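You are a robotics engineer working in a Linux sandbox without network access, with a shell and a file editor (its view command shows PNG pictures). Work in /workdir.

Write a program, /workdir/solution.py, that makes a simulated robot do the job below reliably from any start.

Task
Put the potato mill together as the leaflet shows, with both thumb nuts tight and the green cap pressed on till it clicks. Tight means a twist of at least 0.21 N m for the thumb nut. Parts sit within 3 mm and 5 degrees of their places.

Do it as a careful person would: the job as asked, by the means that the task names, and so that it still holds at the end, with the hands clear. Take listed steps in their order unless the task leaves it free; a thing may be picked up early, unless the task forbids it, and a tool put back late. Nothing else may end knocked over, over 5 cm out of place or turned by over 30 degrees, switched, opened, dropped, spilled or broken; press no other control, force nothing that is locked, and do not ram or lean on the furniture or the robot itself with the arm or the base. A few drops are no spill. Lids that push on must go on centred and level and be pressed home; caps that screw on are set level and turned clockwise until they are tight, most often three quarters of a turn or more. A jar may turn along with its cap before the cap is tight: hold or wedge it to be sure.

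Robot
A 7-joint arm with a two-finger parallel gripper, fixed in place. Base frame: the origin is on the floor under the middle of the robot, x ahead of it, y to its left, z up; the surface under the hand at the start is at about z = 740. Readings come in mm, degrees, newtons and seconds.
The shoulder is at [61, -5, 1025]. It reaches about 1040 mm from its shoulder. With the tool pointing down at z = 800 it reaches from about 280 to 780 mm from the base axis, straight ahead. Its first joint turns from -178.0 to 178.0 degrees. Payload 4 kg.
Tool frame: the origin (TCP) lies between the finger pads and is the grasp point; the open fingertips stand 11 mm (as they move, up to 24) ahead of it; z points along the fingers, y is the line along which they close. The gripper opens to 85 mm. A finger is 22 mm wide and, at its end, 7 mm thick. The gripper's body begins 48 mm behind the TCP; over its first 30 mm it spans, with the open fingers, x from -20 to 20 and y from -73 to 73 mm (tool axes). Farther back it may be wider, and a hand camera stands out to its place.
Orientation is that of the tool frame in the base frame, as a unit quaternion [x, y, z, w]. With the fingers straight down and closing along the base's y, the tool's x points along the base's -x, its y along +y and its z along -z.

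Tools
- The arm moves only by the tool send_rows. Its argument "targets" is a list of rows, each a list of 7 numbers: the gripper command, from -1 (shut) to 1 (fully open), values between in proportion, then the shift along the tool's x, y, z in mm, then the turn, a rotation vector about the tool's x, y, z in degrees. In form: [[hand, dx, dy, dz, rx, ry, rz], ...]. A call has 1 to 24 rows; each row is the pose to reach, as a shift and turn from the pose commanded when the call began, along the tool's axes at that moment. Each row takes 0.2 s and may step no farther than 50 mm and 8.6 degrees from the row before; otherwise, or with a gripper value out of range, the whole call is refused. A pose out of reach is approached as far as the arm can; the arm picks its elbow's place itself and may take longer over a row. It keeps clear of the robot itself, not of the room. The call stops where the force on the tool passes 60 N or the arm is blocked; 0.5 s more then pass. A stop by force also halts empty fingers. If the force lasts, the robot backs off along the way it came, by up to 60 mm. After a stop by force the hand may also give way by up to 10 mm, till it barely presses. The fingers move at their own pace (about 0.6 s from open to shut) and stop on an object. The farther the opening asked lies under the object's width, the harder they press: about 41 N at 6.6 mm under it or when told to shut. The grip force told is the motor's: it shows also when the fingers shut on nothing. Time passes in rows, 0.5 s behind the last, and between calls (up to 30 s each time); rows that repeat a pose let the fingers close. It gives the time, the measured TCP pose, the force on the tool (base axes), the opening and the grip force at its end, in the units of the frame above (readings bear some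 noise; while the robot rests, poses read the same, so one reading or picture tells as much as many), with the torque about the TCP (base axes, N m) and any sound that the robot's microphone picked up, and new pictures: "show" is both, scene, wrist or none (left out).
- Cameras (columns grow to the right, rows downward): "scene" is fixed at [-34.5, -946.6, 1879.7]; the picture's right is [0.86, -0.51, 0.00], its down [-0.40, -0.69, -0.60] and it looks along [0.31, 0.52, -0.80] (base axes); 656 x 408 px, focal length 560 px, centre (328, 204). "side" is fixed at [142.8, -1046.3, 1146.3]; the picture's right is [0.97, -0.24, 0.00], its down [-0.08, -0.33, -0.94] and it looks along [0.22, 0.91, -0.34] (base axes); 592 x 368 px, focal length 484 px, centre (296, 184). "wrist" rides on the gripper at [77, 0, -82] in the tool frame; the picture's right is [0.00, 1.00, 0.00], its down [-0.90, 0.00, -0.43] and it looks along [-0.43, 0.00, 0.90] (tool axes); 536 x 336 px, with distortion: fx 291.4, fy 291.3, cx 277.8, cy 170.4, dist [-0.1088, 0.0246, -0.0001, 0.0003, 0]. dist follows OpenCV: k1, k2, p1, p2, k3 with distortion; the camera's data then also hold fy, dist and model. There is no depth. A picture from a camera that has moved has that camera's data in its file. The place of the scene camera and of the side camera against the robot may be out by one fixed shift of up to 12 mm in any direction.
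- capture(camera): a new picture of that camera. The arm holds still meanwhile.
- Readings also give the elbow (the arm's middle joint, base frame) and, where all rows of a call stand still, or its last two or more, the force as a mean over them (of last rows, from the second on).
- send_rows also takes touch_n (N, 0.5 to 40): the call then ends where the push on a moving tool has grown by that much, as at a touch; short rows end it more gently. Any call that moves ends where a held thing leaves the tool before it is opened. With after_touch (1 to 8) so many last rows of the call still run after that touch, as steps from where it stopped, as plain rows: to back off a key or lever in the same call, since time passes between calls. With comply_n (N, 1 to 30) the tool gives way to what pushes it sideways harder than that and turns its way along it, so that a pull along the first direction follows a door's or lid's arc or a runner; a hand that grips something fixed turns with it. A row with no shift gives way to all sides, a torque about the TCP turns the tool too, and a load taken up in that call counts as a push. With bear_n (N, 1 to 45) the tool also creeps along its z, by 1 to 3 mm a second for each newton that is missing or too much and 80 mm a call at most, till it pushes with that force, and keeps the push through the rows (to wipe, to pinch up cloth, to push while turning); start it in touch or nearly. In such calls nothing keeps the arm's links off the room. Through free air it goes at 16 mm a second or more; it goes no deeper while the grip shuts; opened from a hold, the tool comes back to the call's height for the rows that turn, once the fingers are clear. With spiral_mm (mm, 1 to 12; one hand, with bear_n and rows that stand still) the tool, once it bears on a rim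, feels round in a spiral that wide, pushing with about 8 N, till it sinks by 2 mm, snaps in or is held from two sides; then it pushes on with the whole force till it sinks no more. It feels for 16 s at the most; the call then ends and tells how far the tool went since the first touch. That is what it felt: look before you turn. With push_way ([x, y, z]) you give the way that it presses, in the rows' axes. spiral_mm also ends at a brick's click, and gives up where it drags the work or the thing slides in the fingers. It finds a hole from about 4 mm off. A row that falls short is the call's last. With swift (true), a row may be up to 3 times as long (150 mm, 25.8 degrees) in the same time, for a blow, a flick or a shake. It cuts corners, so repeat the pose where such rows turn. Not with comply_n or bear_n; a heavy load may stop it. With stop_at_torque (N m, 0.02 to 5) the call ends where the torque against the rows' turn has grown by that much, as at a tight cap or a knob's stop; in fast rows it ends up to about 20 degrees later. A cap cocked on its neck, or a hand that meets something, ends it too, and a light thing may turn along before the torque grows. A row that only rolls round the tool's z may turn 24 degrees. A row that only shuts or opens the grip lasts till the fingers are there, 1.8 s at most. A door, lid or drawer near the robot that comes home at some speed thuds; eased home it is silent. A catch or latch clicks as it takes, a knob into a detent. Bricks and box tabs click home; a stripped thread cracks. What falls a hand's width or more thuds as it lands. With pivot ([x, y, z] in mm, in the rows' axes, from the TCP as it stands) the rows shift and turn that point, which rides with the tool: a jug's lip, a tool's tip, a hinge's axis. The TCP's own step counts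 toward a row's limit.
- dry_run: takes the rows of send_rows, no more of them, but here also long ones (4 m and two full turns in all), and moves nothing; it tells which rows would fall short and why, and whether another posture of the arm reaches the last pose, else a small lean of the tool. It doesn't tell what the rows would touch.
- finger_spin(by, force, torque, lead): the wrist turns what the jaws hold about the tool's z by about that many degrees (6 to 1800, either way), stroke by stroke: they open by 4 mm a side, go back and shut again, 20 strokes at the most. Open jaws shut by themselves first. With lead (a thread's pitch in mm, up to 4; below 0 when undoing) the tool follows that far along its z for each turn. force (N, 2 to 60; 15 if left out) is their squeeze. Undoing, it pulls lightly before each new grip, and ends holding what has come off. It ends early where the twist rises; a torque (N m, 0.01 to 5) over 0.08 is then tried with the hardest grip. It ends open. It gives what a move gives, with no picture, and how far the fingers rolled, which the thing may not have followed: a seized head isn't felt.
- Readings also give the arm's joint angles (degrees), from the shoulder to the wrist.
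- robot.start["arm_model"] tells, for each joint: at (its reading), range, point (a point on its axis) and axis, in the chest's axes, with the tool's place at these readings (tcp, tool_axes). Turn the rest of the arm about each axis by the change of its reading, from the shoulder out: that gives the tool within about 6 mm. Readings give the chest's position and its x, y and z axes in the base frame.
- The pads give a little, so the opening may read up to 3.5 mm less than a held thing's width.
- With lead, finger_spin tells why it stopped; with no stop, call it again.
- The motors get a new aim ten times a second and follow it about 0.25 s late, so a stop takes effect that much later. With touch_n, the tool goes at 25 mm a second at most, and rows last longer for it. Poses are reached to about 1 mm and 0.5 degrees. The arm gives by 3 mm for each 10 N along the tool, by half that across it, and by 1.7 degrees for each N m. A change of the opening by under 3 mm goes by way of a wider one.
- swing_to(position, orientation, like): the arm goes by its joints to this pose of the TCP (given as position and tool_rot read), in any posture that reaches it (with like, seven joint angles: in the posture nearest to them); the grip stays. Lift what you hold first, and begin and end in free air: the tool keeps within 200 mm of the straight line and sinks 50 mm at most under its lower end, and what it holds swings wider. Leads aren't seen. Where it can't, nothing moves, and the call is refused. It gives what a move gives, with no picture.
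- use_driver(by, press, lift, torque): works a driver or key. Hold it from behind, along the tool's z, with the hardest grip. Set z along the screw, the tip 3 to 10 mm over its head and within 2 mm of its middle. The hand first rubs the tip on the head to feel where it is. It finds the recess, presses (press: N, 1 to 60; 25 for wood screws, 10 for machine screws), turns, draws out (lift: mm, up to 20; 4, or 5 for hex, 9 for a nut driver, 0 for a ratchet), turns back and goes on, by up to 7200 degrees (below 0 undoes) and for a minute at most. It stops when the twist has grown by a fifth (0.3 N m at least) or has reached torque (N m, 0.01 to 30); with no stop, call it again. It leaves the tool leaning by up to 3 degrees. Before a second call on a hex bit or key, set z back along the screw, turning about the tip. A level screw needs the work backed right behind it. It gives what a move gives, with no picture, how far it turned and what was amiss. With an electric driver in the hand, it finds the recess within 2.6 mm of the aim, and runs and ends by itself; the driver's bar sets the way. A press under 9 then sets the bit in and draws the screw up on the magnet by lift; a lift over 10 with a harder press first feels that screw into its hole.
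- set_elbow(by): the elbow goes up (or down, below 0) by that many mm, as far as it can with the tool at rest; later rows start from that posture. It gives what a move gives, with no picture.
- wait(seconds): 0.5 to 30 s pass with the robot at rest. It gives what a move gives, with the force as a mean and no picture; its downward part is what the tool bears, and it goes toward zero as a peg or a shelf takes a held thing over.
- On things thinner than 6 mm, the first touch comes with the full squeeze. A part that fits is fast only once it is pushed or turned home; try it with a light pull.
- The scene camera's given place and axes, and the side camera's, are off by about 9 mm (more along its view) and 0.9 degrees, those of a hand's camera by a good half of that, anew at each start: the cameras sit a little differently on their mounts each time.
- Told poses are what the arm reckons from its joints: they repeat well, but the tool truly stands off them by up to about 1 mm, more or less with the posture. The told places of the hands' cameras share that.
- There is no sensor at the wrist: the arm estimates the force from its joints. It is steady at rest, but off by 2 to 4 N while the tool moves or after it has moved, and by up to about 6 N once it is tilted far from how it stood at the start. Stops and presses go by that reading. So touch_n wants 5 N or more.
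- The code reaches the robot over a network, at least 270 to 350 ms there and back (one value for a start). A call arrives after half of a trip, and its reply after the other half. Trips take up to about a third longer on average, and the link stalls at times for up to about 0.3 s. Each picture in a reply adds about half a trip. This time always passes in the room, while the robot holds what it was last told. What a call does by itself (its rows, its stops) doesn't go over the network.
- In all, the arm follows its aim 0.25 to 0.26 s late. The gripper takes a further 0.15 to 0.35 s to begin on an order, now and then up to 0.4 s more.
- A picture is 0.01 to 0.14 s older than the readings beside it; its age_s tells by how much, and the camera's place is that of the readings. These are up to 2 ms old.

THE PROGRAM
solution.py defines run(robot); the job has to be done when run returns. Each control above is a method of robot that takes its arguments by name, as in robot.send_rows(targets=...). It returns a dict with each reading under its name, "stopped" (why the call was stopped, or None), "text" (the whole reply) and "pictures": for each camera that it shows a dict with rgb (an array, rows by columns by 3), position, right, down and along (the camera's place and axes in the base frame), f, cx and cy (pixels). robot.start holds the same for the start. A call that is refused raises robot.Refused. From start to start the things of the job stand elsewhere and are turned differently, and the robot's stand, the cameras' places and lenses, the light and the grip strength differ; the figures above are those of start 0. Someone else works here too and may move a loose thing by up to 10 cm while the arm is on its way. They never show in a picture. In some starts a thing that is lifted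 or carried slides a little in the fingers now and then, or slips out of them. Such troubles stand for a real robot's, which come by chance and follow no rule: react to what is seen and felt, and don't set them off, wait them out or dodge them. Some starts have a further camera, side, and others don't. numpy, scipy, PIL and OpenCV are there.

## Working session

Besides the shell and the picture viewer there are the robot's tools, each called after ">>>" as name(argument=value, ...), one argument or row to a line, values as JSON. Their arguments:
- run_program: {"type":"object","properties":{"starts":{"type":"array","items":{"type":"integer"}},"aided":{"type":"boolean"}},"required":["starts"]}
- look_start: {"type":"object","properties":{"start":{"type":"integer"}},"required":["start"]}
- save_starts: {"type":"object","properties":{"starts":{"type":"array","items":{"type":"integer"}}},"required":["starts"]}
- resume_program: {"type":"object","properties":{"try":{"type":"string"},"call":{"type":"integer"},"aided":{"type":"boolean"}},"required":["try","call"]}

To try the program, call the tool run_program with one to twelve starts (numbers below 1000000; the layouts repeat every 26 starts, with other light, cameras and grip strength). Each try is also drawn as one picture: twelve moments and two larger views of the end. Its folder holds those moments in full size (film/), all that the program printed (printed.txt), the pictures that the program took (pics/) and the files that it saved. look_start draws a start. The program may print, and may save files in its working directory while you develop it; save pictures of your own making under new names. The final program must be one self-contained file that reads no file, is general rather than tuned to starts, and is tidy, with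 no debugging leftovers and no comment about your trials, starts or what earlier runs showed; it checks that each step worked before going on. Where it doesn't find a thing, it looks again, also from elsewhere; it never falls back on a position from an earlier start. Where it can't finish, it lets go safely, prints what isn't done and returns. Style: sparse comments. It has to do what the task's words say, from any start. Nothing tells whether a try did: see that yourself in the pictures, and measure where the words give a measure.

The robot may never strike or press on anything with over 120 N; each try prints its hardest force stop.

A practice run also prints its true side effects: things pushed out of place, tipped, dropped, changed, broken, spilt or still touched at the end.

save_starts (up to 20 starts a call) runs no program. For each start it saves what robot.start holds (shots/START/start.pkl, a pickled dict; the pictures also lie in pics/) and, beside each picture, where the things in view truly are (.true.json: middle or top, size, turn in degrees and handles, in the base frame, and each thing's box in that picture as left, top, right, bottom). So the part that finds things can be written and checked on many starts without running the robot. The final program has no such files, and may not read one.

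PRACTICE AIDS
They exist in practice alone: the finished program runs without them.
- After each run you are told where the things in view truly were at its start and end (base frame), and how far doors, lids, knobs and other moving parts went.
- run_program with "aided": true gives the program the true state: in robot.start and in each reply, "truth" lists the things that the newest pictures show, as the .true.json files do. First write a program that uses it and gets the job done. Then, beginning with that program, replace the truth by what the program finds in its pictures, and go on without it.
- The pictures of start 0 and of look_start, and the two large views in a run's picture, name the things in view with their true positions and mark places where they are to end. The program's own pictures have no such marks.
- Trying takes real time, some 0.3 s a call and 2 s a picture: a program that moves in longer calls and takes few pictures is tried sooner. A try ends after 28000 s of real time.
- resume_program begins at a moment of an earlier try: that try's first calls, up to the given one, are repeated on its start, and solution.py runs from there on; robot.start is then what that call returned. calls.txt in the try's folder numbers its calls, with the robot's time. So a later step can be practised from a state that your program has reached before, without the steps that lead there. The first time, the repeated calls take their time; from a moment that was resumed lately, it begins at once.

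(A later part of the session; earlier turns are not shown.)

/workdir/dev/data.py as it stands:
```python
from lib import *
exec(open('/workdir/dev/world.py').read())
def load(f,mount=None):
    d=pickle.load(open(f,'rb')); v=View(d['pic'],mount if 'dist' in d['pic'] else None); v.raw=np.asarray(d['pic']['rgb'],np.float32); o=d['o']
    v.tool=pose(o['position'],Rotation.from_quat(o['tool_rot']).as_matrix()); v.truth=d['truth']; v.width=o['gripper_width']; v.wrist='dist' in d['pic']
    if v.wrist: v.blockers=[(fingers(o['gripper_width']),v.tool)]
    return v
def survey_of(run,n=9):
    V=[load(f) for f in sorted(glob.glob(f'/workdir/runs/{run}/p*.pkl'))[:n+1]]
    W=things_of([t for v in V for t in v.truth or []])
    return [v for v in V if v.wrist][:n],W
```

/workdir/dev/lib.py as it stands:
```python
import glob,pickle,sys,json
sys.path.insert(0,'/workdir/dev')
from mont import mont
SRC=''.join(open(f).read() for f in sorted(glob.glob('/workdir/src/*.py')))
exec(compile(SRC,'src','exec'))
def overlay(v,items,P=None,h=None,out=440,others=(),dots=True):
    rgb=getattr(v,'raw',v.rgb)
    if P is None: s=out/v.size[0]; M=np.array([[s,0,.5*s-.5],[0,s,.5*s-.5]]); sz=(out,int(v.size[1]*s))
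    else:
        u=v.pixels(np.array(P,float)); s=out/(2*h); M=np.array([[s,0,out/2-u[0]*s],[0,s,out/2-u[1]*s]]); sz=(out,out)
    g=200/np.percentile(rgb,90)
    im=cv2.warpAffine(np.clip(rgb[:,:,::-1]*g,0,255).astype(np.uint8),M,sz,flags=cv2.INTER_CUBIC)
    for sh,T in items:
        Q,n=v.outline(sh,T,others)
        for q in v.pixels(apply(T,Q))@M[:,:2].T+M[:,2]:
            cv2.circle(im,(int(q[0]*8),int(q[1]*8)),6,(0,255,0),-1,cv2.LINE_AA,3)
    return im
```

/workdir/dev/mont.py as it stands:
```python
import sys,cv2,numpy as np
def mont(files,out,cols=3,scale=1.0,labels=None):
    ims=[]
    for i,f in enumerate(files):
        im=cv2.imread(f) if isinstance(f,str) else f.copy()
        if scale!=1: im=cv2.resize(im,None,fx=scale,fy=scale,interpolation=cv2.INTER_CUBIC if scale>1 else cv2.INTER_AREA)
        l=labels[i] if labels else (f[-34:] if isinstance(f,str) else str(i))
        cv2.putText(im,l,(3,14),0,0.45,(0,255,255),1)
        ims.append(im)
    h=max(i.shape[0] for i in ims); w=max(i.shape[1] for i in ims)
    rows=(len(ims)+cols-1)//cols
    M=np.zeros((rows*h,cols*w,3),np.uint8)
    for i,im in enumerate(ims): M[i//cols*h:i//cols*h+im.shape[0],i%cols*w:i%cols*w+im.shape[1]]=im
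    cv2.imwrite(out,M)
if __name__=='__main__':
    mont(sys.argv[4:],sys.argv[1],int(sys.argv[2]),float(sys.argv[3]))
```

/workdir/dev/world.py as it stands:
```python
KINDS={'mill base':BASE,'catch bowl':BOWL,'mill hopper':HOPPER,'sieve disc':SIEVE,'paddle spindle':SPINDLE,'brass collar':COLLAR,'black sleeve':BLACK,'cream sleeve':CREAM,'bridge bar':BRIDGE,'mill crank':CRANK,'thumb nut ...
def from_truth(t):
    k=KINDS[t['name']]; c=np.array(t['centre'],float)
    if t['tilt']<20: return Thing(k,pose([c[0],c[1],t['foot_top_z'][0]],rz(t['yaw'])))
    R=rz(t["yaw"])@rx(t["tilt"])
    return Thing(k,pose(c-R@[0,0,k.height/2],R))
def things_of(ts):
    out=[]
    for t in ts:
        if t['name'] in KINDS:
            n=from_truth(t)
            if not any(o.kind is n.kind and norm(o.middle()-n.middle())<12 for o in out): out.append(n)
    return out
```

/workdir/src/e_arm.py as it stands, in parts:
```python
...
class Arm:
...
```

```bash
cd /workdir && grep -v '^  #' runs/010_start1/log.txt | cut -c1-200 | tail -n +20
```

```text
mate 0.92 [0.05, -0.18, 0.06] [-0.01, -0.02, -0.0] TRUE-est [-0.9, 3.2, -0.2] c [55.0, 479.0, 821.0] yaw -21.0/-20.9 tilt 0/0.1 foot [740.0, 902.0]
before entry [0.22, -0.13, 0.06]
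down None left -0.3 rise 143.83 [0.02, -0.73]
placed 0.8 [0.31, -0.24, -1.52] TRUE-est [-1.4, 2.8, 1.2] c [-33.0, 512.0, 788.0] yaw -11.0/-80.9 tilt 0/0.4 foot [758.0, 818.0]
===== bowl
pick bowl lean 0.0 support 0.69 moved [0.76, -0.11, 0.0] TRUE-est [-0.9, 1.3, 0.0] c [-178.0, 339.0, 766.0] yaw -93.0/-63.0 tilt 0/0.0 foot [740.0, 792.0]
at grasp [-0.48, 0.08, 0.24] [-0.02, 0.27, 0.36]
width 5.2 3
in hand 0.59 shift [-1.99, 0.46, 1.38] turn [0.37, -0.98, 0.02] TRUE-est [-0.6, 3.6, 0.9] c [57.0, 479.0, 950.0] yaw -66.0/-35.5 tilt 0/1.2 foot [924.0, 977.0]
mate 0.9 [-0.01, 0.38, -0.07] [-0.05, -0.05, -0.12] TRUE-est [-0.8, 2.8, -0.1] c [55.0, 479.0, 821.0] yaw -21.0/-21.0 tilt 0/0.0 foot [740.0, 902.0]
in hand 0.6 shift [0.23, 1.02, -0.98] turn [-0.31, 0.1, -0.01] TRUE-est [-1.7, 3.1, 0.2] c [55.0, 480.0, 804.0] yaw -66.0/-36.1 tilt 1/0.2 foot [777.0, 832.0]
mate 0.89 [0.06, -0.11, -0.43] [0.0, -0.1, 0.05] TRUE-est [-0.7, 2.9, 0.3] c [55.0, 479.0, 821.0] yaw -21.0/-20.9 tilt 0/0.1 foot [740.0, 902.0]
before entry [-0.42, 0.26, 0.78]
down None left 0.84 rise 7.86 [-0.52, 0.06]
placed 0.8 [-1.26, 0.53, 1.59] TRUE-est [-0.5, 2.0, -1.3] c [54.0, 479.0, 784.0] yaw -67.0/-35.9 tilt 0/0.7 foot [758.0, 810.0]
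===== hopper
pick hopper lean 0.0 support 0.8 moved [-0.6, 0.14, 0.0] TRUE-est [-0.2, 1.9, 0.0] c [-252.0, 534.0, 766.0] yaw -24.0/-23.9 tilt 0/0.0 foot [740.0, 792.0]
at grasp [0.25, 0.82, -0.29] [-0.48, -0.21, -0.1]
width 4.8 3
in hand 0.83 shift [-0.34, 1.66, -0.59] turn [-0.49, -0.22, 0.02] TRUE-est [-0.8, 2.8, 0.0] c [57.0, 479.0, 949.0] yaw -20.0/-20.8 tilt 1/0.5 foot [921.0, 976.0]
mate 0.94 [-0.32, -0.05, 0.18] [-0.05, 0.1, 0.06] TRUE-est [-0.6, 2.8, 0.1] c [55.0, 479.0, 821.0] yaw -21.0/-20.9 tilt 0/0.1 foot [740.0, 902.0]
in hand 0.85 shift [0.12, 0.41, -0.22] turn [-0.25, 0.0, -0.12] TRUE-est [-1.7, 1.8, -0.4] c [54.0, 479.0, 940.0] yaw -20.0/-20.7 tilt 0/0.2 foot [914.0, 967.0]
mate 0.95 [-0.01, -0.07, -0.16] [-0.09, 0.09, -0.04] TRUE-est [-0.7, 2.8, 0.3] c [55.0, 479.0, 821.0] yaw -21.0/-20.9 tilt 0/0.2 foot [740.0, 902.0]
before entry [-0.01, 0.06, -0.67]
down None left 0.53 rise 84.0 [-0.21, -0.14]
placed 0.85 [-0.65, -0.04, 0.34] TRUE-est [-1.0, 1.8, -0.1] c [54.0, 478.0, 844.0] yaw -21.0/-20.9 tilt 0/0.2 foot [818.0, 870.0]
===== sieve disc
pick sieve disc lean 0.0 support 0.75 moved [-0.49, 0.04, 0.0] TRUE-est [-0.6, 2.8, -0.5] c [307.0, 342.0, 749.0] yaw -4.0/-124.6 tilt 0/0.0 foot [740.0, 759.0]
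at grasp [0.39, 0.02, -0.53] [0.15, 0.21, -0.32]
width 21.2 22
in hand 0.78 shift [0.01, 0.51, -0.22] turn [-0.25, 0.17, -0.0] TRUE-est [-0.3, 2.4, 0.2] c [56.0, 478.0, 933.0] yaw 9.0/-111.3 tilt 0/0.2 foot [923.0, 943.0]
mate 0.9 [-0.22, -0.06, 0.2] [0.07, -0.02, 0.09] TRUE-est [-0.4, 2.9, 0.1] c [55.0, 479.0, 821.0] yaw -21.0/-20.8 tilt 0/0.1 foot [740.0, 902.0]
in hand 0.76 shift [0.12, -0.06, -0.24] turn [0.17, -0.16, 0.0] TRUE-est [-0.8, 2.5, -0.4] c [55.0, 480.0, 850.0] yaw 10.0/-110.7 tilt 0/0.3 foot [840.0, 860.0]
mate 0.94 [0.27, 0.06, 0.07] [-0.01, -0.02, 0.0] TRUE-est [-0.7, 2.9, 0.0] c [55.0, 479.0, 821.0] yaw -21.0/-20.8 tilt 0/0.1 foot [740.0, 902.0]
before entry [-1.07, 0.44, 0.51]
down None left 1.28 rise 8.07 [0.23, 0.14]
placed 0.76 [-0.6, -0.01, 0.38] TRUE-est [-0.0, 2.9, 0.1] c [55.0, 479.0, 831.0] yaw 9.0/-110.8 tilt 0/0.2 foot [822.0, 841.0]
===== spindle
pick spindle lean 0.0 support 0.86 moved [-0.3, 0.02, 0.0] TRUE-est [0.3, 3.0, -0.5] c [147.0, 306.0, 799.0] yaw -82.0/97.3 tilt 0/0.0 foot [752.0, 847.0]
at grasp [-0.27, -0.03, 0.07] [-0.05, 0.1, 0.19]
width 12.0 12
in hand 0.75 shift [-1.11, 0.73, 1.57] turn [-0.23, 0.25, -0.23] TRUE-est [-1.9, 3.5, 0.4] c [54.0, 478.0, 940.0] yaw -20.0/159.4 tilt 0/0.1 foot [893.0, 988.0]
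mate 0.73 [0.94, 0.53, 0.03] [0.0, 0.0, 0.0] TRUE-est [-1.0, 2.3, 0.1] c [55.0, 479.0, 831.0] yaw 9.0/-110.8 tilt 0/0.2 foot [822.0, 841.0]
in hand 0.75 shift [-0.01, -0.2, 0.74] turn [0.1, 0.59, -0.09] TRUE-est [-1.9, 4.0, 1.5] c [54.0, 480.0, 900.0] yaw -21.0/159.0 tilt 0/0.5 foot [852.0, 948.0]
mate 0.73 [-0.37, -0.11, 0.38] [0.0, 0.0, 0.0] TRUE-est [-0.6, 2.4, -0.3] c [55.0, 479.0, 831.0] yaw 9.0/-110.8 tilt 0/0.2 foot [822.0, 841.0]
before entry [0.11, 0.1, 0.87]
down None left 0.89 rise 17.42 [0.21, -0.1]
placed 0.77 [-0.39, -0.07, 1.22] TRUE-est [-1.6, 3.5, 1.3] c [54.0, 480.0, 873.0] yaw -21.0/158.7 tilt 0/0.4 foot [825.0, 920.0]
===== cream sleeve
pick cream sleeve lean 0.0 support 0.89 moved [0.56, -0.04, 0.0] TRUE-est [-1.2, 2.5, 0.0] c [481.0, 531.0, 776.0] yaw 54.0/-126.0 tilt 0/0.0 foot [750.0, 802.0]
at grasp [0.05, -0.41, -0.91] [-0.15, 0.05, 0.1]
width 19.9 20
in hand 0.91 shift [-0.07, 0.55, -0.13] turn [-0.11, -0.12, -0.0] TRUE-est [-1.6, 1.6, 0.0] c [160.0, 432.0, 950.0] yaw 145.0/-35.6 tilt 0/0.2 foot [924.0, 976.0]
mate 0.83 [0.33, 0.7, -0.09] [0.01, 0.01, -0.06] TRUE-est [-1.0, 2.2, 0.1] c [55.0, 479.0, 821.0] yaw -21.0/-20.9 tilt 0/0.1 foot [740.0, 902.0]
in hand 0.9 shift [0.02, 0.02, -0.03] turn [-0.02, -0.02, -0.0] TRUE-est [-1.0, 2.4, 0.1] c [143.0, 446.0, 940.0] yaw 145.0/-35.6 tilt 0/0.2 foot [914.0, 966.0]
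mate 0.88 [0.08, 0.02, -0.0] [0.01, 0.02, -0.05] TRUE-est [-1.1, 2.2, 0.1] c [55.0, 479.0, 821.0] yaw -21.0/-20.9 tilt 0/0.1 foot [740.0, 902.0]
before entry [-0.02, -0.48, -0.03]
down None left 0.25 rise 76.09 [-0.12, -0.18]
placed 0.92 [0.01, -0.5, -0.87] TRUE-est [-1.9, 2.1, 1.1] c [142.0, 445.0, 852.0] yaw 145.0/-35.9 tilt 0/0.3 foot [826.0, 878.0]
===== cream sleeve
pick cream sleeve lean 0.0 support 0.89 moved [-0.06, 0.15, 0.0] TRUE-est [-0.3, 3.1, 0.0] c [439.0, 372.0, 766.0] yaw -124.0/-139.0 tilt 0/0.0 foot [740.0, 792.0]
at grasp [0.25, -0.17, 0.17] [0.07, 0.15, 0.14]
width 19.1 20
in hand 0.9 shift [0.35, 0.53, -0.9] turn [0.02, -0.24, 0.0] TRUE-est [-2.1, 1.6, -0.1] c [-16.0, 499.0, 950.0] yaw -21.0/-36.1 tilt 0/0.5 foot [924.0, 976.0]
mate 0.91 [0.62, -0.77, -0.12] [-0.04, -0.0, 0.1] TRUE-est [-1.7, 2.9, 0.2] c [55.0, 479.0, 821.0] yaw -21.0/-20.8 tilt 0/0.2 foot [740.0, 902.0]
in hand 0.91 shift [0.32, -0.18, -0.3] turn [0.19, 0.06, 0.0] TRUE-est [-1.1, 1.2, -0.7] c [-32.0, 511.0, 939.0] yaw -20.0/-35.6 tilt 0/0.1 foot [913.0, 965.0]
mate 0.92 [0.07, 0.01, 0.02] [0.02, 0.01, -0.0] TRUE-est [-1.8, 2.9, 0.2] c [55.0, 479.0, 821.0] yaw -21.0/-20.8 tilt 0/0.1 foot [740.0, 902.0]
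before entry [-0.51, -0.3, 0.4]
down None left 0.91 rise 75.91 [-0.21, 0.3]
placed 0.85 [-0.51, 0.3, 1.56] TRUE-est [-0.4, 2.0, -1.5] c [-32.0, 512.0, 852.0] yaw -19.0/-35.8 tilt 0/0.3 foot [826.0, 878.0]
===== brass collar
pick brass collar lean -24.0 support 0.01 moved [1.67, 1.39, 0.0] TRUE-est [19.6, 59.8, 0.0] c [258.0, 593.0, 752.0] yaw 70.0/-109.0 tilt 0/0.0 foot [740.0, 764.0]
TROUBLE it is not where it was
relocated [258.0, 593.0, 752.0] [0.0, 0.0, 1.0]
pick brass collar lean -24.0 support 0.91 moved [-0.02, -1.67, 0.0] TRUE-est [0.0, 1.7, 0.0] c [258.0, 593.0, 752.0] yaw 70.0/175.0 tilt 0/0.0 foot [740.0, 764.0]
at grasp [0.72, -0.1, -0.31] [-0.14, -0.03, -0.05]
width 22.1 22.4
in hand 0.86 shift [0.76, 0.58, -2.09] turn [0.18, -0.51, -0.08] TRUE-est [-1.2, 1.1, -1.3] c [58.0, 458.0, 953.0] yaw 174.0/-80.6 tilt 0/0.7 foot [941.0, 965.0]
mate 0.77 [-0.06, -0.2, 0.46] [0.05, 0.0, 0.31] TRUE-est [-1.5, 3.7, 0.8] c [54.0, 480.0, 873.0] yaw -21.0/159.0 tilt 0/0.4 foot [825.0, 920.0]
in hand 0.86 shift [-0.16, -0.03, 0.15] turn [0.04, -0.06, -0.02] TRUE-est [-1.5, 1.2, -0.8] c [54.0, 478.0, 943.0] yaw 174.0/-80.6 tilt 0/0.3 foot [931.0, 955.0]
mate 0.72 [0.26, 0.52, -0.32] [0.21, -0.05, -0.16] TRUE-est [-1.7, 3.4, 1.2] c [54.0, 480.0, 873.0] yaw -21.0/158.8 tilt 0/0.4 foot [825.0, 920.0]
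before entry [0.53, 0.87, -0.55]
down None left 5.22 rise 70.87 [-0.17, 1.17]
in hand 0.89 shift [0.01, 0.01, -0.05] turn [-0.02, -0.11, 0.01] TRUE-est [-1.4, 1.2, -0.9] c [54.0, 477.0, 943.0] yaw 173.0/-81.1 tilt 0/0.3 foot [931.0, 955.0]
mate 0.64 [0.11, 0.05, -0.03] [0.4, -0.17, 0.03] TRUE-est [-1.7, 1.6, 1.2] c [54.0, 478.0, 873.0] yaw -21.0/158.8 tilt 0/0.6 foot [825.0, 920.0]
before entry [-0.32, -0.85, -0.23]
down None left 5.24 rise 70.87 [-0.12, 0.65]
in hand 0.88 shift [0.28, 0.02, -0.3] turn [-0.02, 0.1, 0.01] TRUE-est [-1.3, 0.1, -0.8] c [54.0, 478.0, 943.0] yaw 174.0/-80.6 tilt 0/0.2 foot [931.0, 955.0]
mate 0.61 [0.04, -0.08, -0.22] [1.3, -0.07, 0.87] TRUE-est [-1.7, 2.8, 1.4] c [54.0, 478.0, 873.0] yaw -21.0/159.7 tilt 0/1.9 foot [825.0, 920.0]
before entry [-0.07, -0.36, 0.1]
down None left 5.17 rise 70.87 [-0.17, 0.64]
TROUBLE it does not go on
FAILED it does not go on
real 594.88 cpu 13.73
```

```bash
cd /workdir && for s in 0 6; do grep -v '^  #' runs/010_start$s/log.txt | cut -c1-180 | sed -n '/===== spindle/,$p' | grep -E "^(down|placed|in hand|mate)" | head -8; done; grep -E "TROUBLE|reloc" runs/010_start*/log.txt
```

```text
in hand 0.73 shift [-0.16, 0.08, -1.47] turn [0.76, -1.12, 1.49] TRUE-est [-1.6, 1.4, -0.6] c [440.0, -166.0, 942.0] yaw 93.0/93.3 tilt 0/1.1 foot [894.0, 989.0]
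mate 0.7 [0.18, -0.34, -0.1] [0.0, 0.0, 0.0] TRUE-est [-1.5, 0.5, 0.1] c [440.0, -166.0, 831.0] yaw 96.0/110.0 tilt 0/0.3 foot [822.0, 841.0]
in hand 0.72 shift [0.13, -0.07, 0.35] turn [0.04, 0.5, 0.51] TRUE-est [-1.5, 0.5, -1.2] c [439.0, -165.0, 899.0] yaw 95.0/94.7 tilt 1/0.4 foot [851.0, 947.0]
mate 0.69 [-0.11, -0.08, -0.03] [0.0, 0.0, 0.0] TRUE-est [-1.4, 0.6, 0.2] c [440.0, -166.0, 831.0] yaw 96.0/110.0 tilt 0/0.3 foot [822.0, 841.0]
down None left 3.7 rise 17.97 [-0.36, -0.04]
in hand 0.72 shift [-0.19, -0.1, -0.08] turn [0.11, -0.33, 0.13] TRUE-est [-1.3, 0.6, -1.2] c [440.0, -166.0, 898.0] yaw 95.0/95.0 tilt 0/0.5 foot [851.0, 946.0]
mate 0.7 [-0.01, -0.03, -0.15] [0.0, 0.0, 0.0] TRUE-est [-0.4, 0.6, 0.3] c [441.0, -166.0, 831.0] yaw 96.0/110.0 tilt 0/0.3 foot [822.0, 841.0]
down None left 3.44 rise 17.97 [0.2, 0.45]
in hand 0.78 shift [0.2, -0.16, -0.14] turn [0.37, 0.08, -0.64] TRUE-est [0.1, 1.8, 0.1] c [48.0, 469.0, 941.0] yaw 172.0/171.9 tilt 0/0.2 foot [893.0, 988.0]
mate 0.7 [-0.41, 1.12, 0.62] [0.0, 0.0, 0.0] TRUE-est [0.1, 0.6, -2.6] c [47.0, 469.0, 831.0] yaw 30.0/-128.6 tilt 0/1.7 foot [822.0, 841.0]
in hand 0.81 shift [0.27, 0.02, -0.45] turn [-0.0, -0.16, 0.25] TRUE-est [0.5, 0.9, -0.2] c [48.0, 470.0, 903.0] yaw 171.0/171.2 tilt 0/0.2 foot [855.0, 950.0]
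mate 0.8 [0.06, 0.26, 0.98] [0.0, 0.0, 0.0] TRUE-est [0.0, 0.4, -3.5] c [47.0, 469.0, 831.0] yaw 30.0/-128.6 tilt 0/1.7 foot [822.0, 841.0]
down None left 3.4 rise 20.64 [0.49, 0.21]
in hand 0.76 shift [-0.44, -0.01, -0.37] turn [0.07, -0.8, 0.18] TRUE-est [0.5, 1.6, -0.7] c [48.0, 470.0, 902.0] yaw 171.0/171.0 tilt 1/0.8 foot [854.0, 949.0]
mate 0.74 [0.07, 0.11, 0.95] [0.0, 0.0, 0.0] TRUE-est [1.0, 0.2, -4.5] c [48.0, 469.0, 831.0] yaw 30.0/-128.6 tilt 0/1.7 foot [822.0, 841.0]
down None left 3.68 rise 20.64 [-0.11, 1.08]
runs/010_start0/log.txt:TROUBLE it does not go on
runs/010_start1/log.txt:TROUBLE it is not where it was
runs/010_start1/log.txt:relocated [258.0, 593.0, 752.0] [0.0, 0.0, 1.0]
runs/010_start1/log.txt:TROUBLE it does not go on
runs/010_start6/log.txt:TROUBLE it does not go on
```

```bash
cd /workdir
grep -n -E "=====|capture" runs/010_start1/log.txt | sed -n '/hopper/,$p' | tr '\n' ' ' | sed 's/capture wrist//g; s/[0-9]*:  //g'; cat > dev/show.py <<'EOF'
import sys; sys.path.insert(0,'/workdir/dev')
from mont import mont
import pickle,cv2,numpy as np
run=sys.argv[1]; ims=[]
for n in sys.argv[4:]:
    a=np.asarray(pickle.load(open(f'/workdir/runs/{run}/p{int(n):04d}.pkl','rb'))['pic']['rgb'])
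    ims.append(np.clip(a[:,:,::-1]*(220/np.percentile(a,95)),0,255).astype(np.uint8))
mont(ims,'/workdir/view/a.png',int(sys.argv[2]),float(sys.argv[3]),sys.argv[4:])
EOF
```

```text
120:===== hopper #90  #98  #100  #107  153:===== sieve disc #112  #120  #123  #130  187:===== spindle #135  #143  #146  #153  221:===== cream sleeve #158  #166  #168  #175  254:===== cream sleeve #180  #188  #190  #197  287:===== brass collar #202  #205 capture scene #206  #210  #218  #220  #227  #234  
```

```bash
cd /workdir && ls -la . src dev && cat build.sh && wc -l src/*.py dev/*.py
```

```text
.:
total 92
drwxr-xr-x 10 agent agent  4096 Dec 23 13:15 .
drwxr-xr-x 22 root  root   4096 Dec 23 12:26 ..
drwxr-xr-x  2 agent agent  4096 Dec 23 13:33 __pycache__
-rwxr-xr-x  1 agent agent   159 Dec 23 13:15 build.sh
drwxr-xr-x  2 agent agent  4096 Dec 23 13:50 dev
drwxr-xr-x  2 agent agent  4096 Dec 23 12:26 pics
drwxr-xr-x 28 agent agent  4096 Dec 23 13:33 runs
drwxr-xr-x 42 agent agent  4096 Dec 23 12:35 shots
-rw-r--r--  1 agent agent 44863 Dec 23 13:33 solution.py
drwxr-xr-x  2 agent agent  4096 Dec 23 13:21 src
drwxr-xr-x  3 agent agent  4096 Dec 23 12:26 start0
drwxr-xr-x  2 agent agent  4096 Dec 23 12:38 view

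dev:
total 88
drwxr-xr-x  2 agent agent 4096 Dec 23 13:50 .
drwxr-xr-x 10 agent agent 4096 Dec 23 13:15 ..
-rw-r--r--  1 agent agent 1286 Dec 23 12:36 base0.py
-rw-r--r--  1 agent agent  640 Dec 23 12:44 cam0.py
-rw-r--r--  1 agent agent  663 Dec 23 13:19 data.py
-rw-r--r--  1 agent agent 2884 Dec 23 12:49 exp1.py
-rw-r--r--  1 agent agent 1753 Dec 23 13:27 hook.py
-rw-r--r--  1 agent agent  859 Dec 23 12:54 lib.py
-rw-r--r--  1 agent agent 2078 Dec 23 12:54 meas1.py
-rw-r--r--  1 agent agent 6152 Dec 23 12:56 meas2.py
-rw-r--r--  1 agent agent  708 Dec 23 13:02 meas3.py
-rw-r--r--  1 agent agent 3609 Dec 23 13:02 meas4.py
-rw-r--r--  1 agent agent  821 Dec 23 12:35 mont.py
-rw-r--r--  1 agent agent 1354 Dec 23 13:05 plan_map.py
-rw-r--r--  1 agent agent 1342 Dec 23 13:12 plantest.py
-rw-r--r--  1 agent agent 2335 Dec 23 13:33 run_aided.py
-rw-r--r--  1 agent agent  748 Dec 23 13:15 run_survey.py
-rw-r--r--  1 agent agent  884 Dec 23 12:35 s2.py
-rw-r--r--  1 agent agent  409 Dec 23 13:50 show.py
-rw-r--r--  1 agent agent  851 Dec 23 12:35 survey.py
-rw-r--r--  1 agent agent  746 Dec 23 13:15 world.py

src:
total 60
drwxr-xr-x  2 agent agent 4096 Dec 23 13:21 .
drwxr-xr-x 10 agent agent 4096 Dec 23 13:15 ..
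-rw-r--r--  1 agent agent 7180 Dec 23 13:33 a_geom.py
-rw-r--r--  1 agent agent 5836 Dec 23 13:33 b_parts.py
-rw-r--r--  1 agent agent 6041 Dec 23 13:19 c_view.py
-rw-r--r--  1 agent agent 7886 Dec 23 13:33 d_plan.py
-rw-r--r--  1 agent agent 4295 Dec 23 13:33 e_arm.py
-rw-r--r--  1 agent agent 8791 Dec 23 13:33 g_job.py
#!/bin/bash
# build.sh [extra dev files...] -> solution.py
cd /workdir; cat src/*.py "$@" > solution.py; python -m py_compile solution.py && wc -l solution.py
  210 src/a_geom.py
  119 src/b_parts.py
  124 src/c_view.py
  186 src/d_plan.py
   92 src/e_arm.py
  187 src/g_job.py
   26 dev/base0.py
   13 dev/cam0.py
   11 dev/data.py
   53 dev/exp1.py
   29 dev/hook.py
   17 dev/lib.py
   30 dev/meas1.py
   80 dev/meas2.py
   11 dev/meas3.py
   50 dev/meas4.py
   16 dev/mont.py
   20 dev/plan_map.py
   20 dev/plantest.py
   39 dev/run_aided.py
   14 dev/run_survey.py
   17 dev/s2.py
    8 dev/show.py
   12 dev/survey.py
   13 dev/world.py
 1397 total
```

```bash
cd /workdir && cat src/a_geom.py src/b_parts.py
```

```text
"""Assembles the potato mill. Lengths are in mm, angles in degrees, poses are 4x4 matrices."""
import itertools

import cv2
import numpy as np
from scipy import ndimage
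from scipy.spatial import ConvexHull
from scipy.spatial.transform import Rotation

X, Y, Z = np.eye(3)
norm = np.linalg.norm


# ---------------------------------------------------------------- geometry

def unit(v):
    v = np.asarray(v, float)
    return v / (norm(v, axis=-1, keepdims=True) + 1e-12)


def turn(vec):
    return cv2.Rodrigues(np.radians(np.asarray(vec, float)))[0]


def turn_of(R):
    return Rotation.from_matrix(R).as_rotvec(degrees=True)


def rx(a):
    return turn([a, 0, 0])


def ry(a):
    return turn([0, a, 0])


def rz(a):
    return turn([0, 0, a])


def pose(p=(0, 0, 0), R=None):
    T = np.eye(4)
    T[:3, 3] = p
    if R is not None:
        T[:3, :3] = R
    return T


def inv(T):
    return pose(-T[:3, :3].T @ T[:3, 3], T[:3, :3].T)


def apply(T, P):
    return np.asarray(P, float) @ T[:3, :3].T + T[:3, 3]


def shifted(T, d):
    return pose(d) @ T


def nudged(T, x):
    """T shifted by x[:3] and turned about its own origin by x[3:], in the outer axes."""
    return pose(T[:3, 3] + x[:3], turn(x[3:]) @ T[:3, :3])


def bearing(v):
    return np.degrees(np.arctan2(v[1], v[0]))


def angle(a, b):
    return np.degrees(np.arccos(np.clip(unit(a) @ unit(b), -1, 1)))


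def wrap(a, period=360):
    return (a + period / 2) % period - period / 2


def align(a, b):
    """The smallest turn that takes direction a to b."""
    axis = np.cross(a, b)
    return turn(unit(axis if norm(axis) > 1e-9 else np.cross(a, [.6, .8, 0])) * angle(a, b))


def spread(length, step, most=400):
    n = int(np.clip(length / step, 1, most))
    return (np.arange(n) + .5) / n


class Lathe:
    """A profile of (radius, height) points, turned about an upright axis."""

    def __init__(self, profile, x=0):
        p = np.array(profile, float)
        self.a, self.b, self.at = p[:-1], p[1:], x * X
        way = unit(self.b - self.a)
        sharp = (way * np.roll(way, 1, 0)).sum(1) < .9
        self.rings = [r for r in np.vstack([self.a[sharp], p[-1:][:int(any(p[0] != p[-1]))]]) if r[0] > 0]
        rise = np.where(self.b[:, 1] == self.a[:, 1], .005, self.b[:, 1] - self.a[:, 1])
        self.rise, self.slope = rise, (self.b[:, 0] - self.a[:, 0]) / rise

    def blocks(self, P, D):
        P = P - self.at
        r, k = self.a[:, 0] + self.slope * (P[:, 2:] - self.a[:, 1]), self.slope * D[:, 2:]
        a = (D[:, :2] ** 2).sum(1)[:, None] - k * k + 1e-12
        b = (P[:, :2] * D[:, :2]).sum(1)[:, None] - r * k
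        disc = b * b - a * ((P[:, :2] ** 2).sum(1)[:, None] - r * r)
        t = (-b + np.sqrt(abs(disc)) * np.array([1, -1])[:, None, None]) / a
        s = (P[:, 2:] + t * D[:, 2:] - self.a[:, 1]) / self.rise
        return ((disc > 0) & (t > .4) & (s >= 0) & (s <= 1)).any((0, 2))

    def edges(self, eye, step):
        P, T = [], []
        for r, z in self.rings:
            t = 2 * np.pi * spread(2 * np.pi * r, step, 70)
            P.append(np.c_[r * np.cos(t), r * np.sin(t), z + 0 * t])
            T.append(np.c_[-np.sin(t), np.cos(t), 0 * t])
        e = eye - self.at
        for a, b, k in zip(self.a, self.b, self.slope):
            c = (a[0] + k * (e[2] - a[1])) / (norm(e[:2]) + 1e-9)
            if abs(c) < .99 and norm(b - a) > step:
                s = a + (b - a) * spread(norm(b - a), step, 30)[:, None]
                for t in np.arctan2(e[1], e[0]) + np.arccos(c) * np.array([1, -1]):
                    M = np.array([[np.cos(t), np.sin(t), 0], Z])
                    P.append(s @ M)
                    T.append(np.tile(unit(b - a) @ M, (len(s), 1)))
        return np.vstack(P) + self.at, np.vstack(T)

    def skin(self, step):
        out = []
        for a, b in zip(self.a, self.b):
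            for r, z in np.linspace(a, b, int(norm(b - a) / step) + 2):
                t = 2 * np.pi * spread(2 * np.pi * r, min(step, r + .1))
                out.append(np.c_[r * np.cos(t), r * np.sin(t), z + 0 * t])
        return np.vstack(out) + self.at

    def covers(self, P):
        r = norm((P - self.at)[:, :2], axis=1)
        z = np.r_[self.a[:, 1], self.b[:, 1]]
        return (r < self.a[:, 0].max() - .2) & (P[:, 2] > z.min() - .1) & (P[:, 2] < z.max() + .1)


class Box:
    def __init__(self, centre, size, R=None, rounding=0):
        self.T, self.half, self.rounding = pose(centre, R), np.array(size) / 2, rounding

    def local(self, P):
        return (P - self.T[:3, 3]) @ self.T[:3, :3]

    def blocks(self, P, D):
        P, D = self.local(P), D @ self.T[:3, :3] + 1e-12
        half = self.half - .45 * self.rounding
        t0, t1 = (-half - P) / D, (half - P) / D
        return np.minimum(np.maximum(t0, t1).min(1), 1e4) > np.maximum(np.minimum(t0, t1).max(1), 0) + .2

    def edges(self, eye, step):
        P, T = [], []
        for i, u, v in itertools.product(range(3), (-1, 1), (-1, 1)):
            s = 2 * spread(2 * self.half[i], step, 40) - 1
            edge = np.roll(np.c_[s, u + 0 * s, v + 0 * s], i, 1) * (self.half - self.rounding)
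            if self.rounding:
                out = unit(np.cross(np.eye(3)[i], self.local(eye) - edge))
                facing = np.sign(out * np.roll([0, u, v], i)).sum(1, keepdims=True)
                edge += self.rounding * out * np.trunc(facing / 2)
            P.append(edge)
            T.append(np.tile(self.T[:3, i], (len(s), 1)))
        return apply(self.T, np.vstack(P)), np.vstack(T)

    def skin(self, step):
        axes = [np.linspace(-h, h, int(2 * h / step) + 2) for h in self.half]
        P = np.stack(np.meshgrid(*axes), -1).reshape(-1, 3)
        return apply(self.T, P[(abs(P) > self.half - 1e-6).any(1)])

    def covers(self, P):
        return (abs(self.local(P)) < self.half + .1).all(1)

    def gap(self, P):
        d = abs(self.local(P)) - self.half
        return norm(np.maximum(d, 0), axis=1) + np.minimum(d.max(1), 0)


class Shape:
    def __init__(self, *solids):
        self.solids = solids
        self.cloud = np.vstack([s.skin(5) for s in solids])
        self.middle = (self.cloud.min(0) + self.cloud.max(0)) / 2
        self.radius = norm(self.cloud - self.middle, axis=1).max()

    def hides(self, P, eye):
        return np.any([s.blocks(P, unit(eye - P)) for s in self.solids], 0)

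    def edges(self, eye, step):
        """Points and tangents of the edges and outlines that show from eye."""
        found = []
        for s in self.solids:
            P, T = s.edges(eye, step)
            keep = ~np.any([o.covers(P) & (o is not s) for o in self.solids], 0)
            found.append(np.c_[P, T][keep])
        found = np.vstack(found)
        found = found[~self.hides(found[:, :3], eye)]
        return found[:, :3], found[:, 3:]


def tube(outer, bore, height, bevel=1., x=0, z=0):
    top = z + height
    inside = [(bore, top - bevel), (bore, z + bevel)] if bevel else []
    return Lathe([(bore + bevel, z), (outer, z), (outer, top), (bore + bevel, top), *inside, (bore + bevel, z)], x)


def rod(radius, low, high, x=0):
    return Lathe([(0, low), (radius, low), (radius, high), (0, high)], x)


# ---------------------------------------------------------------- the hand

DOWN = np.diag([-1., 1, -1])
CAMERA = pose([76.8, 0, -81.6], np.array([[0, 1, 0], [-.9026, 0, -.4303], [-.4303, 0, .9026]]).T)


def fingertip(width):
    return np.sqrt(57.15 ** 2 - (width / 2 - 5.2) ** 2) - 32.9


def hand_spans(width):
    """Lowest and highest corner of the boxes that hold the hand's +y half, fingers first."""
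    y, z = width / 2, fingertip(width)
    return np.array([[(-11, y, z - 38), (11, y + 7.5, z)],
                     [(-15, y, z - 50), (15, y + 18, z - 35)],
                     [(-21, y, z - 66), (21, y + 34, z - 47)],
                     [(-22, 0, -100), (22, 74, -47)],
                     [(-40, 0, -150), (40, 45, -73)],
                     [(-64, 0, -117), (103, 20, -73)],
                     [(28, 0, -167), (82, 48, -133)],
                     [(-50, 0, -350), (50, 50, -140)]], float)


def fingers(width):
    return Shape(*[Box((lo + hi) / 2 * [1, k, 1], hi - lo + [2, .6, 2])
                   for lo, hi in hand_spans(width)[:3] for k in (1, -1)])


# ---------------------------------------------------------------- the parts

TABLE = 740.
POST = 94.
ROUND = [pose(R=rz(a)) for a in range(0, 360, 15)]
HALVES = [pose(), pose(R=rz(180))]
LEANS = (0, 12, -12, 24, -24, 36, -36, 48, -48)


class Grip:
    """The tool's pose on a part, with the fingertips `depth` beyond the point `at`."""

    def __init__(self, at, width, depth, lean=0, roll=0, yaw=0, cost=0., spare=14):
        R = rx(roll) @ ry(lean) @ DOWN
        self.T = pose(R=rz(yaw)) @ pose(at - R[:, 2] * (fingertip(width) - depth), R)
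        self.at, self.width, self.open = rz(yaw) @ at, width, width + spare
        self.lean, self.cost = lean, cost + abs(lean) / 12


def grips_at(at, width, depth, yaws=(0,), leans=LEANS, **more):
    """Grips at several leans, each with the fingers' lowest corner `depth` under `at`."""
    return [Grip(np.array(at, float), width, (depth - 11 * abs(np.sin(a))) / np.cos(a), np.degrees(a), yaw=yaw, **more)
            for a in np.radians(leans) for yaw in yaws]


def shaft_grips(height, width, yaws=(0,)):
    """For a long part, upright or lying."""
    shallow = [Grip(height * Z, width, -.5, lean, yaw=yaw, cost=2) for lean in (45, -45) for yaw in yaws]
    return grips_at(height * Z, width, 13, yaws) + shallow


def rim_grips(radius, height, slant, yaws=(0,)):
    return [g for k in (1, -1) for g in grips_at([0, k * radius, height], 3, 11, yaws, LEANS[:7], roll=-k * slant,
                                                 spare=17)]


class Kind:
    """`turns` are the poses that leave a part looking the same."""

    def __init__(self, name, shape, turns=(pose(),), grips=(), flips=False):
        self.name, self.shape, self.turns, self.grips = name, shape, turns, grips
        self.height = shape.cloud[:, 2].max()
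        self.flips = [pose(), pose(self.height * Z, rx(180))][:1 + flips]


FINE = range(0, 180, 10)
BASE = Kind("base", Shape(
    Box(11 * Z, [234.5, 139.5, 14], rounding=3.7), tube(50, 46.3, 6.3, 0, z=18),
    *[Lathe([(4, 18), (4, 160), (3, 162), (0, 162)], x) for x in (POST, -POST)]), HALVES)
BLACK = Kind("black sleeve", Shape(tube(10, 4.4, 60)), ROUND, shaft_grips(50, 20), True)
CREAM = Kind("cream sleeve", Shape(tube(10, 4.4, 52)), ROUND, shaft_grips(42, 20), True)
COLLAR = Kind("brass collar", Shape(tube(11.2, 6.2, 24)), ROUND, shaft_grips(17, 22.4), True)
BOWL = Kind("bowl", Shape(Lathe([(0, 0), (41, 0), (57, 28.6), (60, 52), (57.5, 52), (54.3, 29.4), (38.8, 3.3),
                                 (0, 3.3)])), ROUND, rim_grips(57.8, 45, 7.3))
HOPPER = Kind("hopper", Shape(
    Lathe([(39.5, 0), (50, 0), (50, 10), (69, 52), (65.5, 52), (47.8, 10), (47.8, 3), (39.5, 3), (39.5, 0)]),
    *[s for k in (1, -1) for s in (tube(13, 4.7, 8, 1.2, k * POST), Box([k * 68, 0, 4], [36, 20, 8]))]),
    HALVES, rim_grips(64, 45, 24, range(-60, 61, 15)))
SIEVE = Kind("sieve disc", Shape(tube(46, 4.4, 3, 0), tube(11, 4.4, 16, 1.6, z=3)), ROUND, grips_at(13 * Z, 22, 8))
SPINDLE = Kind("spindle", Shape(
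    Lathe([(0, 0), (3, 0), (4, 2), (4, 17), (0, 17)]), rod(12, 17, 26), rod(6, 26, 69), Box(76 * Z, [8.3, 8.3, 14]),
    Lathe([(0, 83), (3, 83), (3, 93.5), (2.2, 95), (0, 95)]),
    *[Box([k * 27.5, 0, 12.3], [29, 29, 2], rx(k * 43)) for k in (1, -1)]), HALVES, shaft_grips(55, 12, FINE))
BRIDGE = Kind("bridge", Shape(
    tube(17, 6.6, 12, 1.8), *[s for k in (1, -1) for s in (tube(14, 4.5, 12, 1.8, k * POST),
                                                           Box([k * 48, 0, 6], [72, 17, 12]))]),
    HALVES, grips_at([42, 0, 6], 17, 4) + grips_at([-42, 0, 6], 17, 4, cost=2)
    + grips_at(6 * Z, 34, 4, (30, -30, 45, -45), cost=4), True)
NUT = Kind("thumb nut", Shape(tube(8.5, 4.3, 4.4, 0), tube(14.7, 4.3, 10.6, z=4.4)), ROUND, grips_at(10 * Z, 29, 7))
CRANK = Kind("crank", Shape(
    Box(7 * Z, [21.5, 21.5, 14]), Box(5 * Z, [104, 12, 10]), rod(10.7, 0, 17, -52),
    Lathe([(0, 0), (8.8, 0), (8.8, 14), (6.3, 26), (10.9, 39.5), (6, 50), (0, 50)], 52)),
    grips=grips_at(7 * Z, 21.5, 5) + grips_at(7 * Z, 21.5, 5, (180,), cost=1.5)
    + [g for a in range(0, 360, 15) for g in grips_at(rz(-a) @ [-52, 0, 9], 21.4, 7, (a,), LEANS[1::2], cost=9)])
CAP = Kind("cap", Shape(Lathe([(0, 0), (10, 0), (10, 15), (8.5, 17), (4, 18), (0, 18)])), ROUND,
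           grips_at(9 * Z, 20, 6.5))
STAND = Kind("parts stand", Shape(Box(5 * Z, [200, 125, 10])), HALVES)
LEAFLET = Kind("leaflet", Shape(Box([0, -3, 133], [420, 4, 316], rx(-34.5)), Box([0, 45, 55], [400, 100, 110])))


class Thing:
    def __init__(self, kind, T):
        self.kind, self.shape, self.T, self.placed = kind, kind.shape, T, False

    def cloud(self):
        return apply(self.T, self.shape.cloud)

    def middle(self):
        return apply(self.T, self.shape.middle)
```

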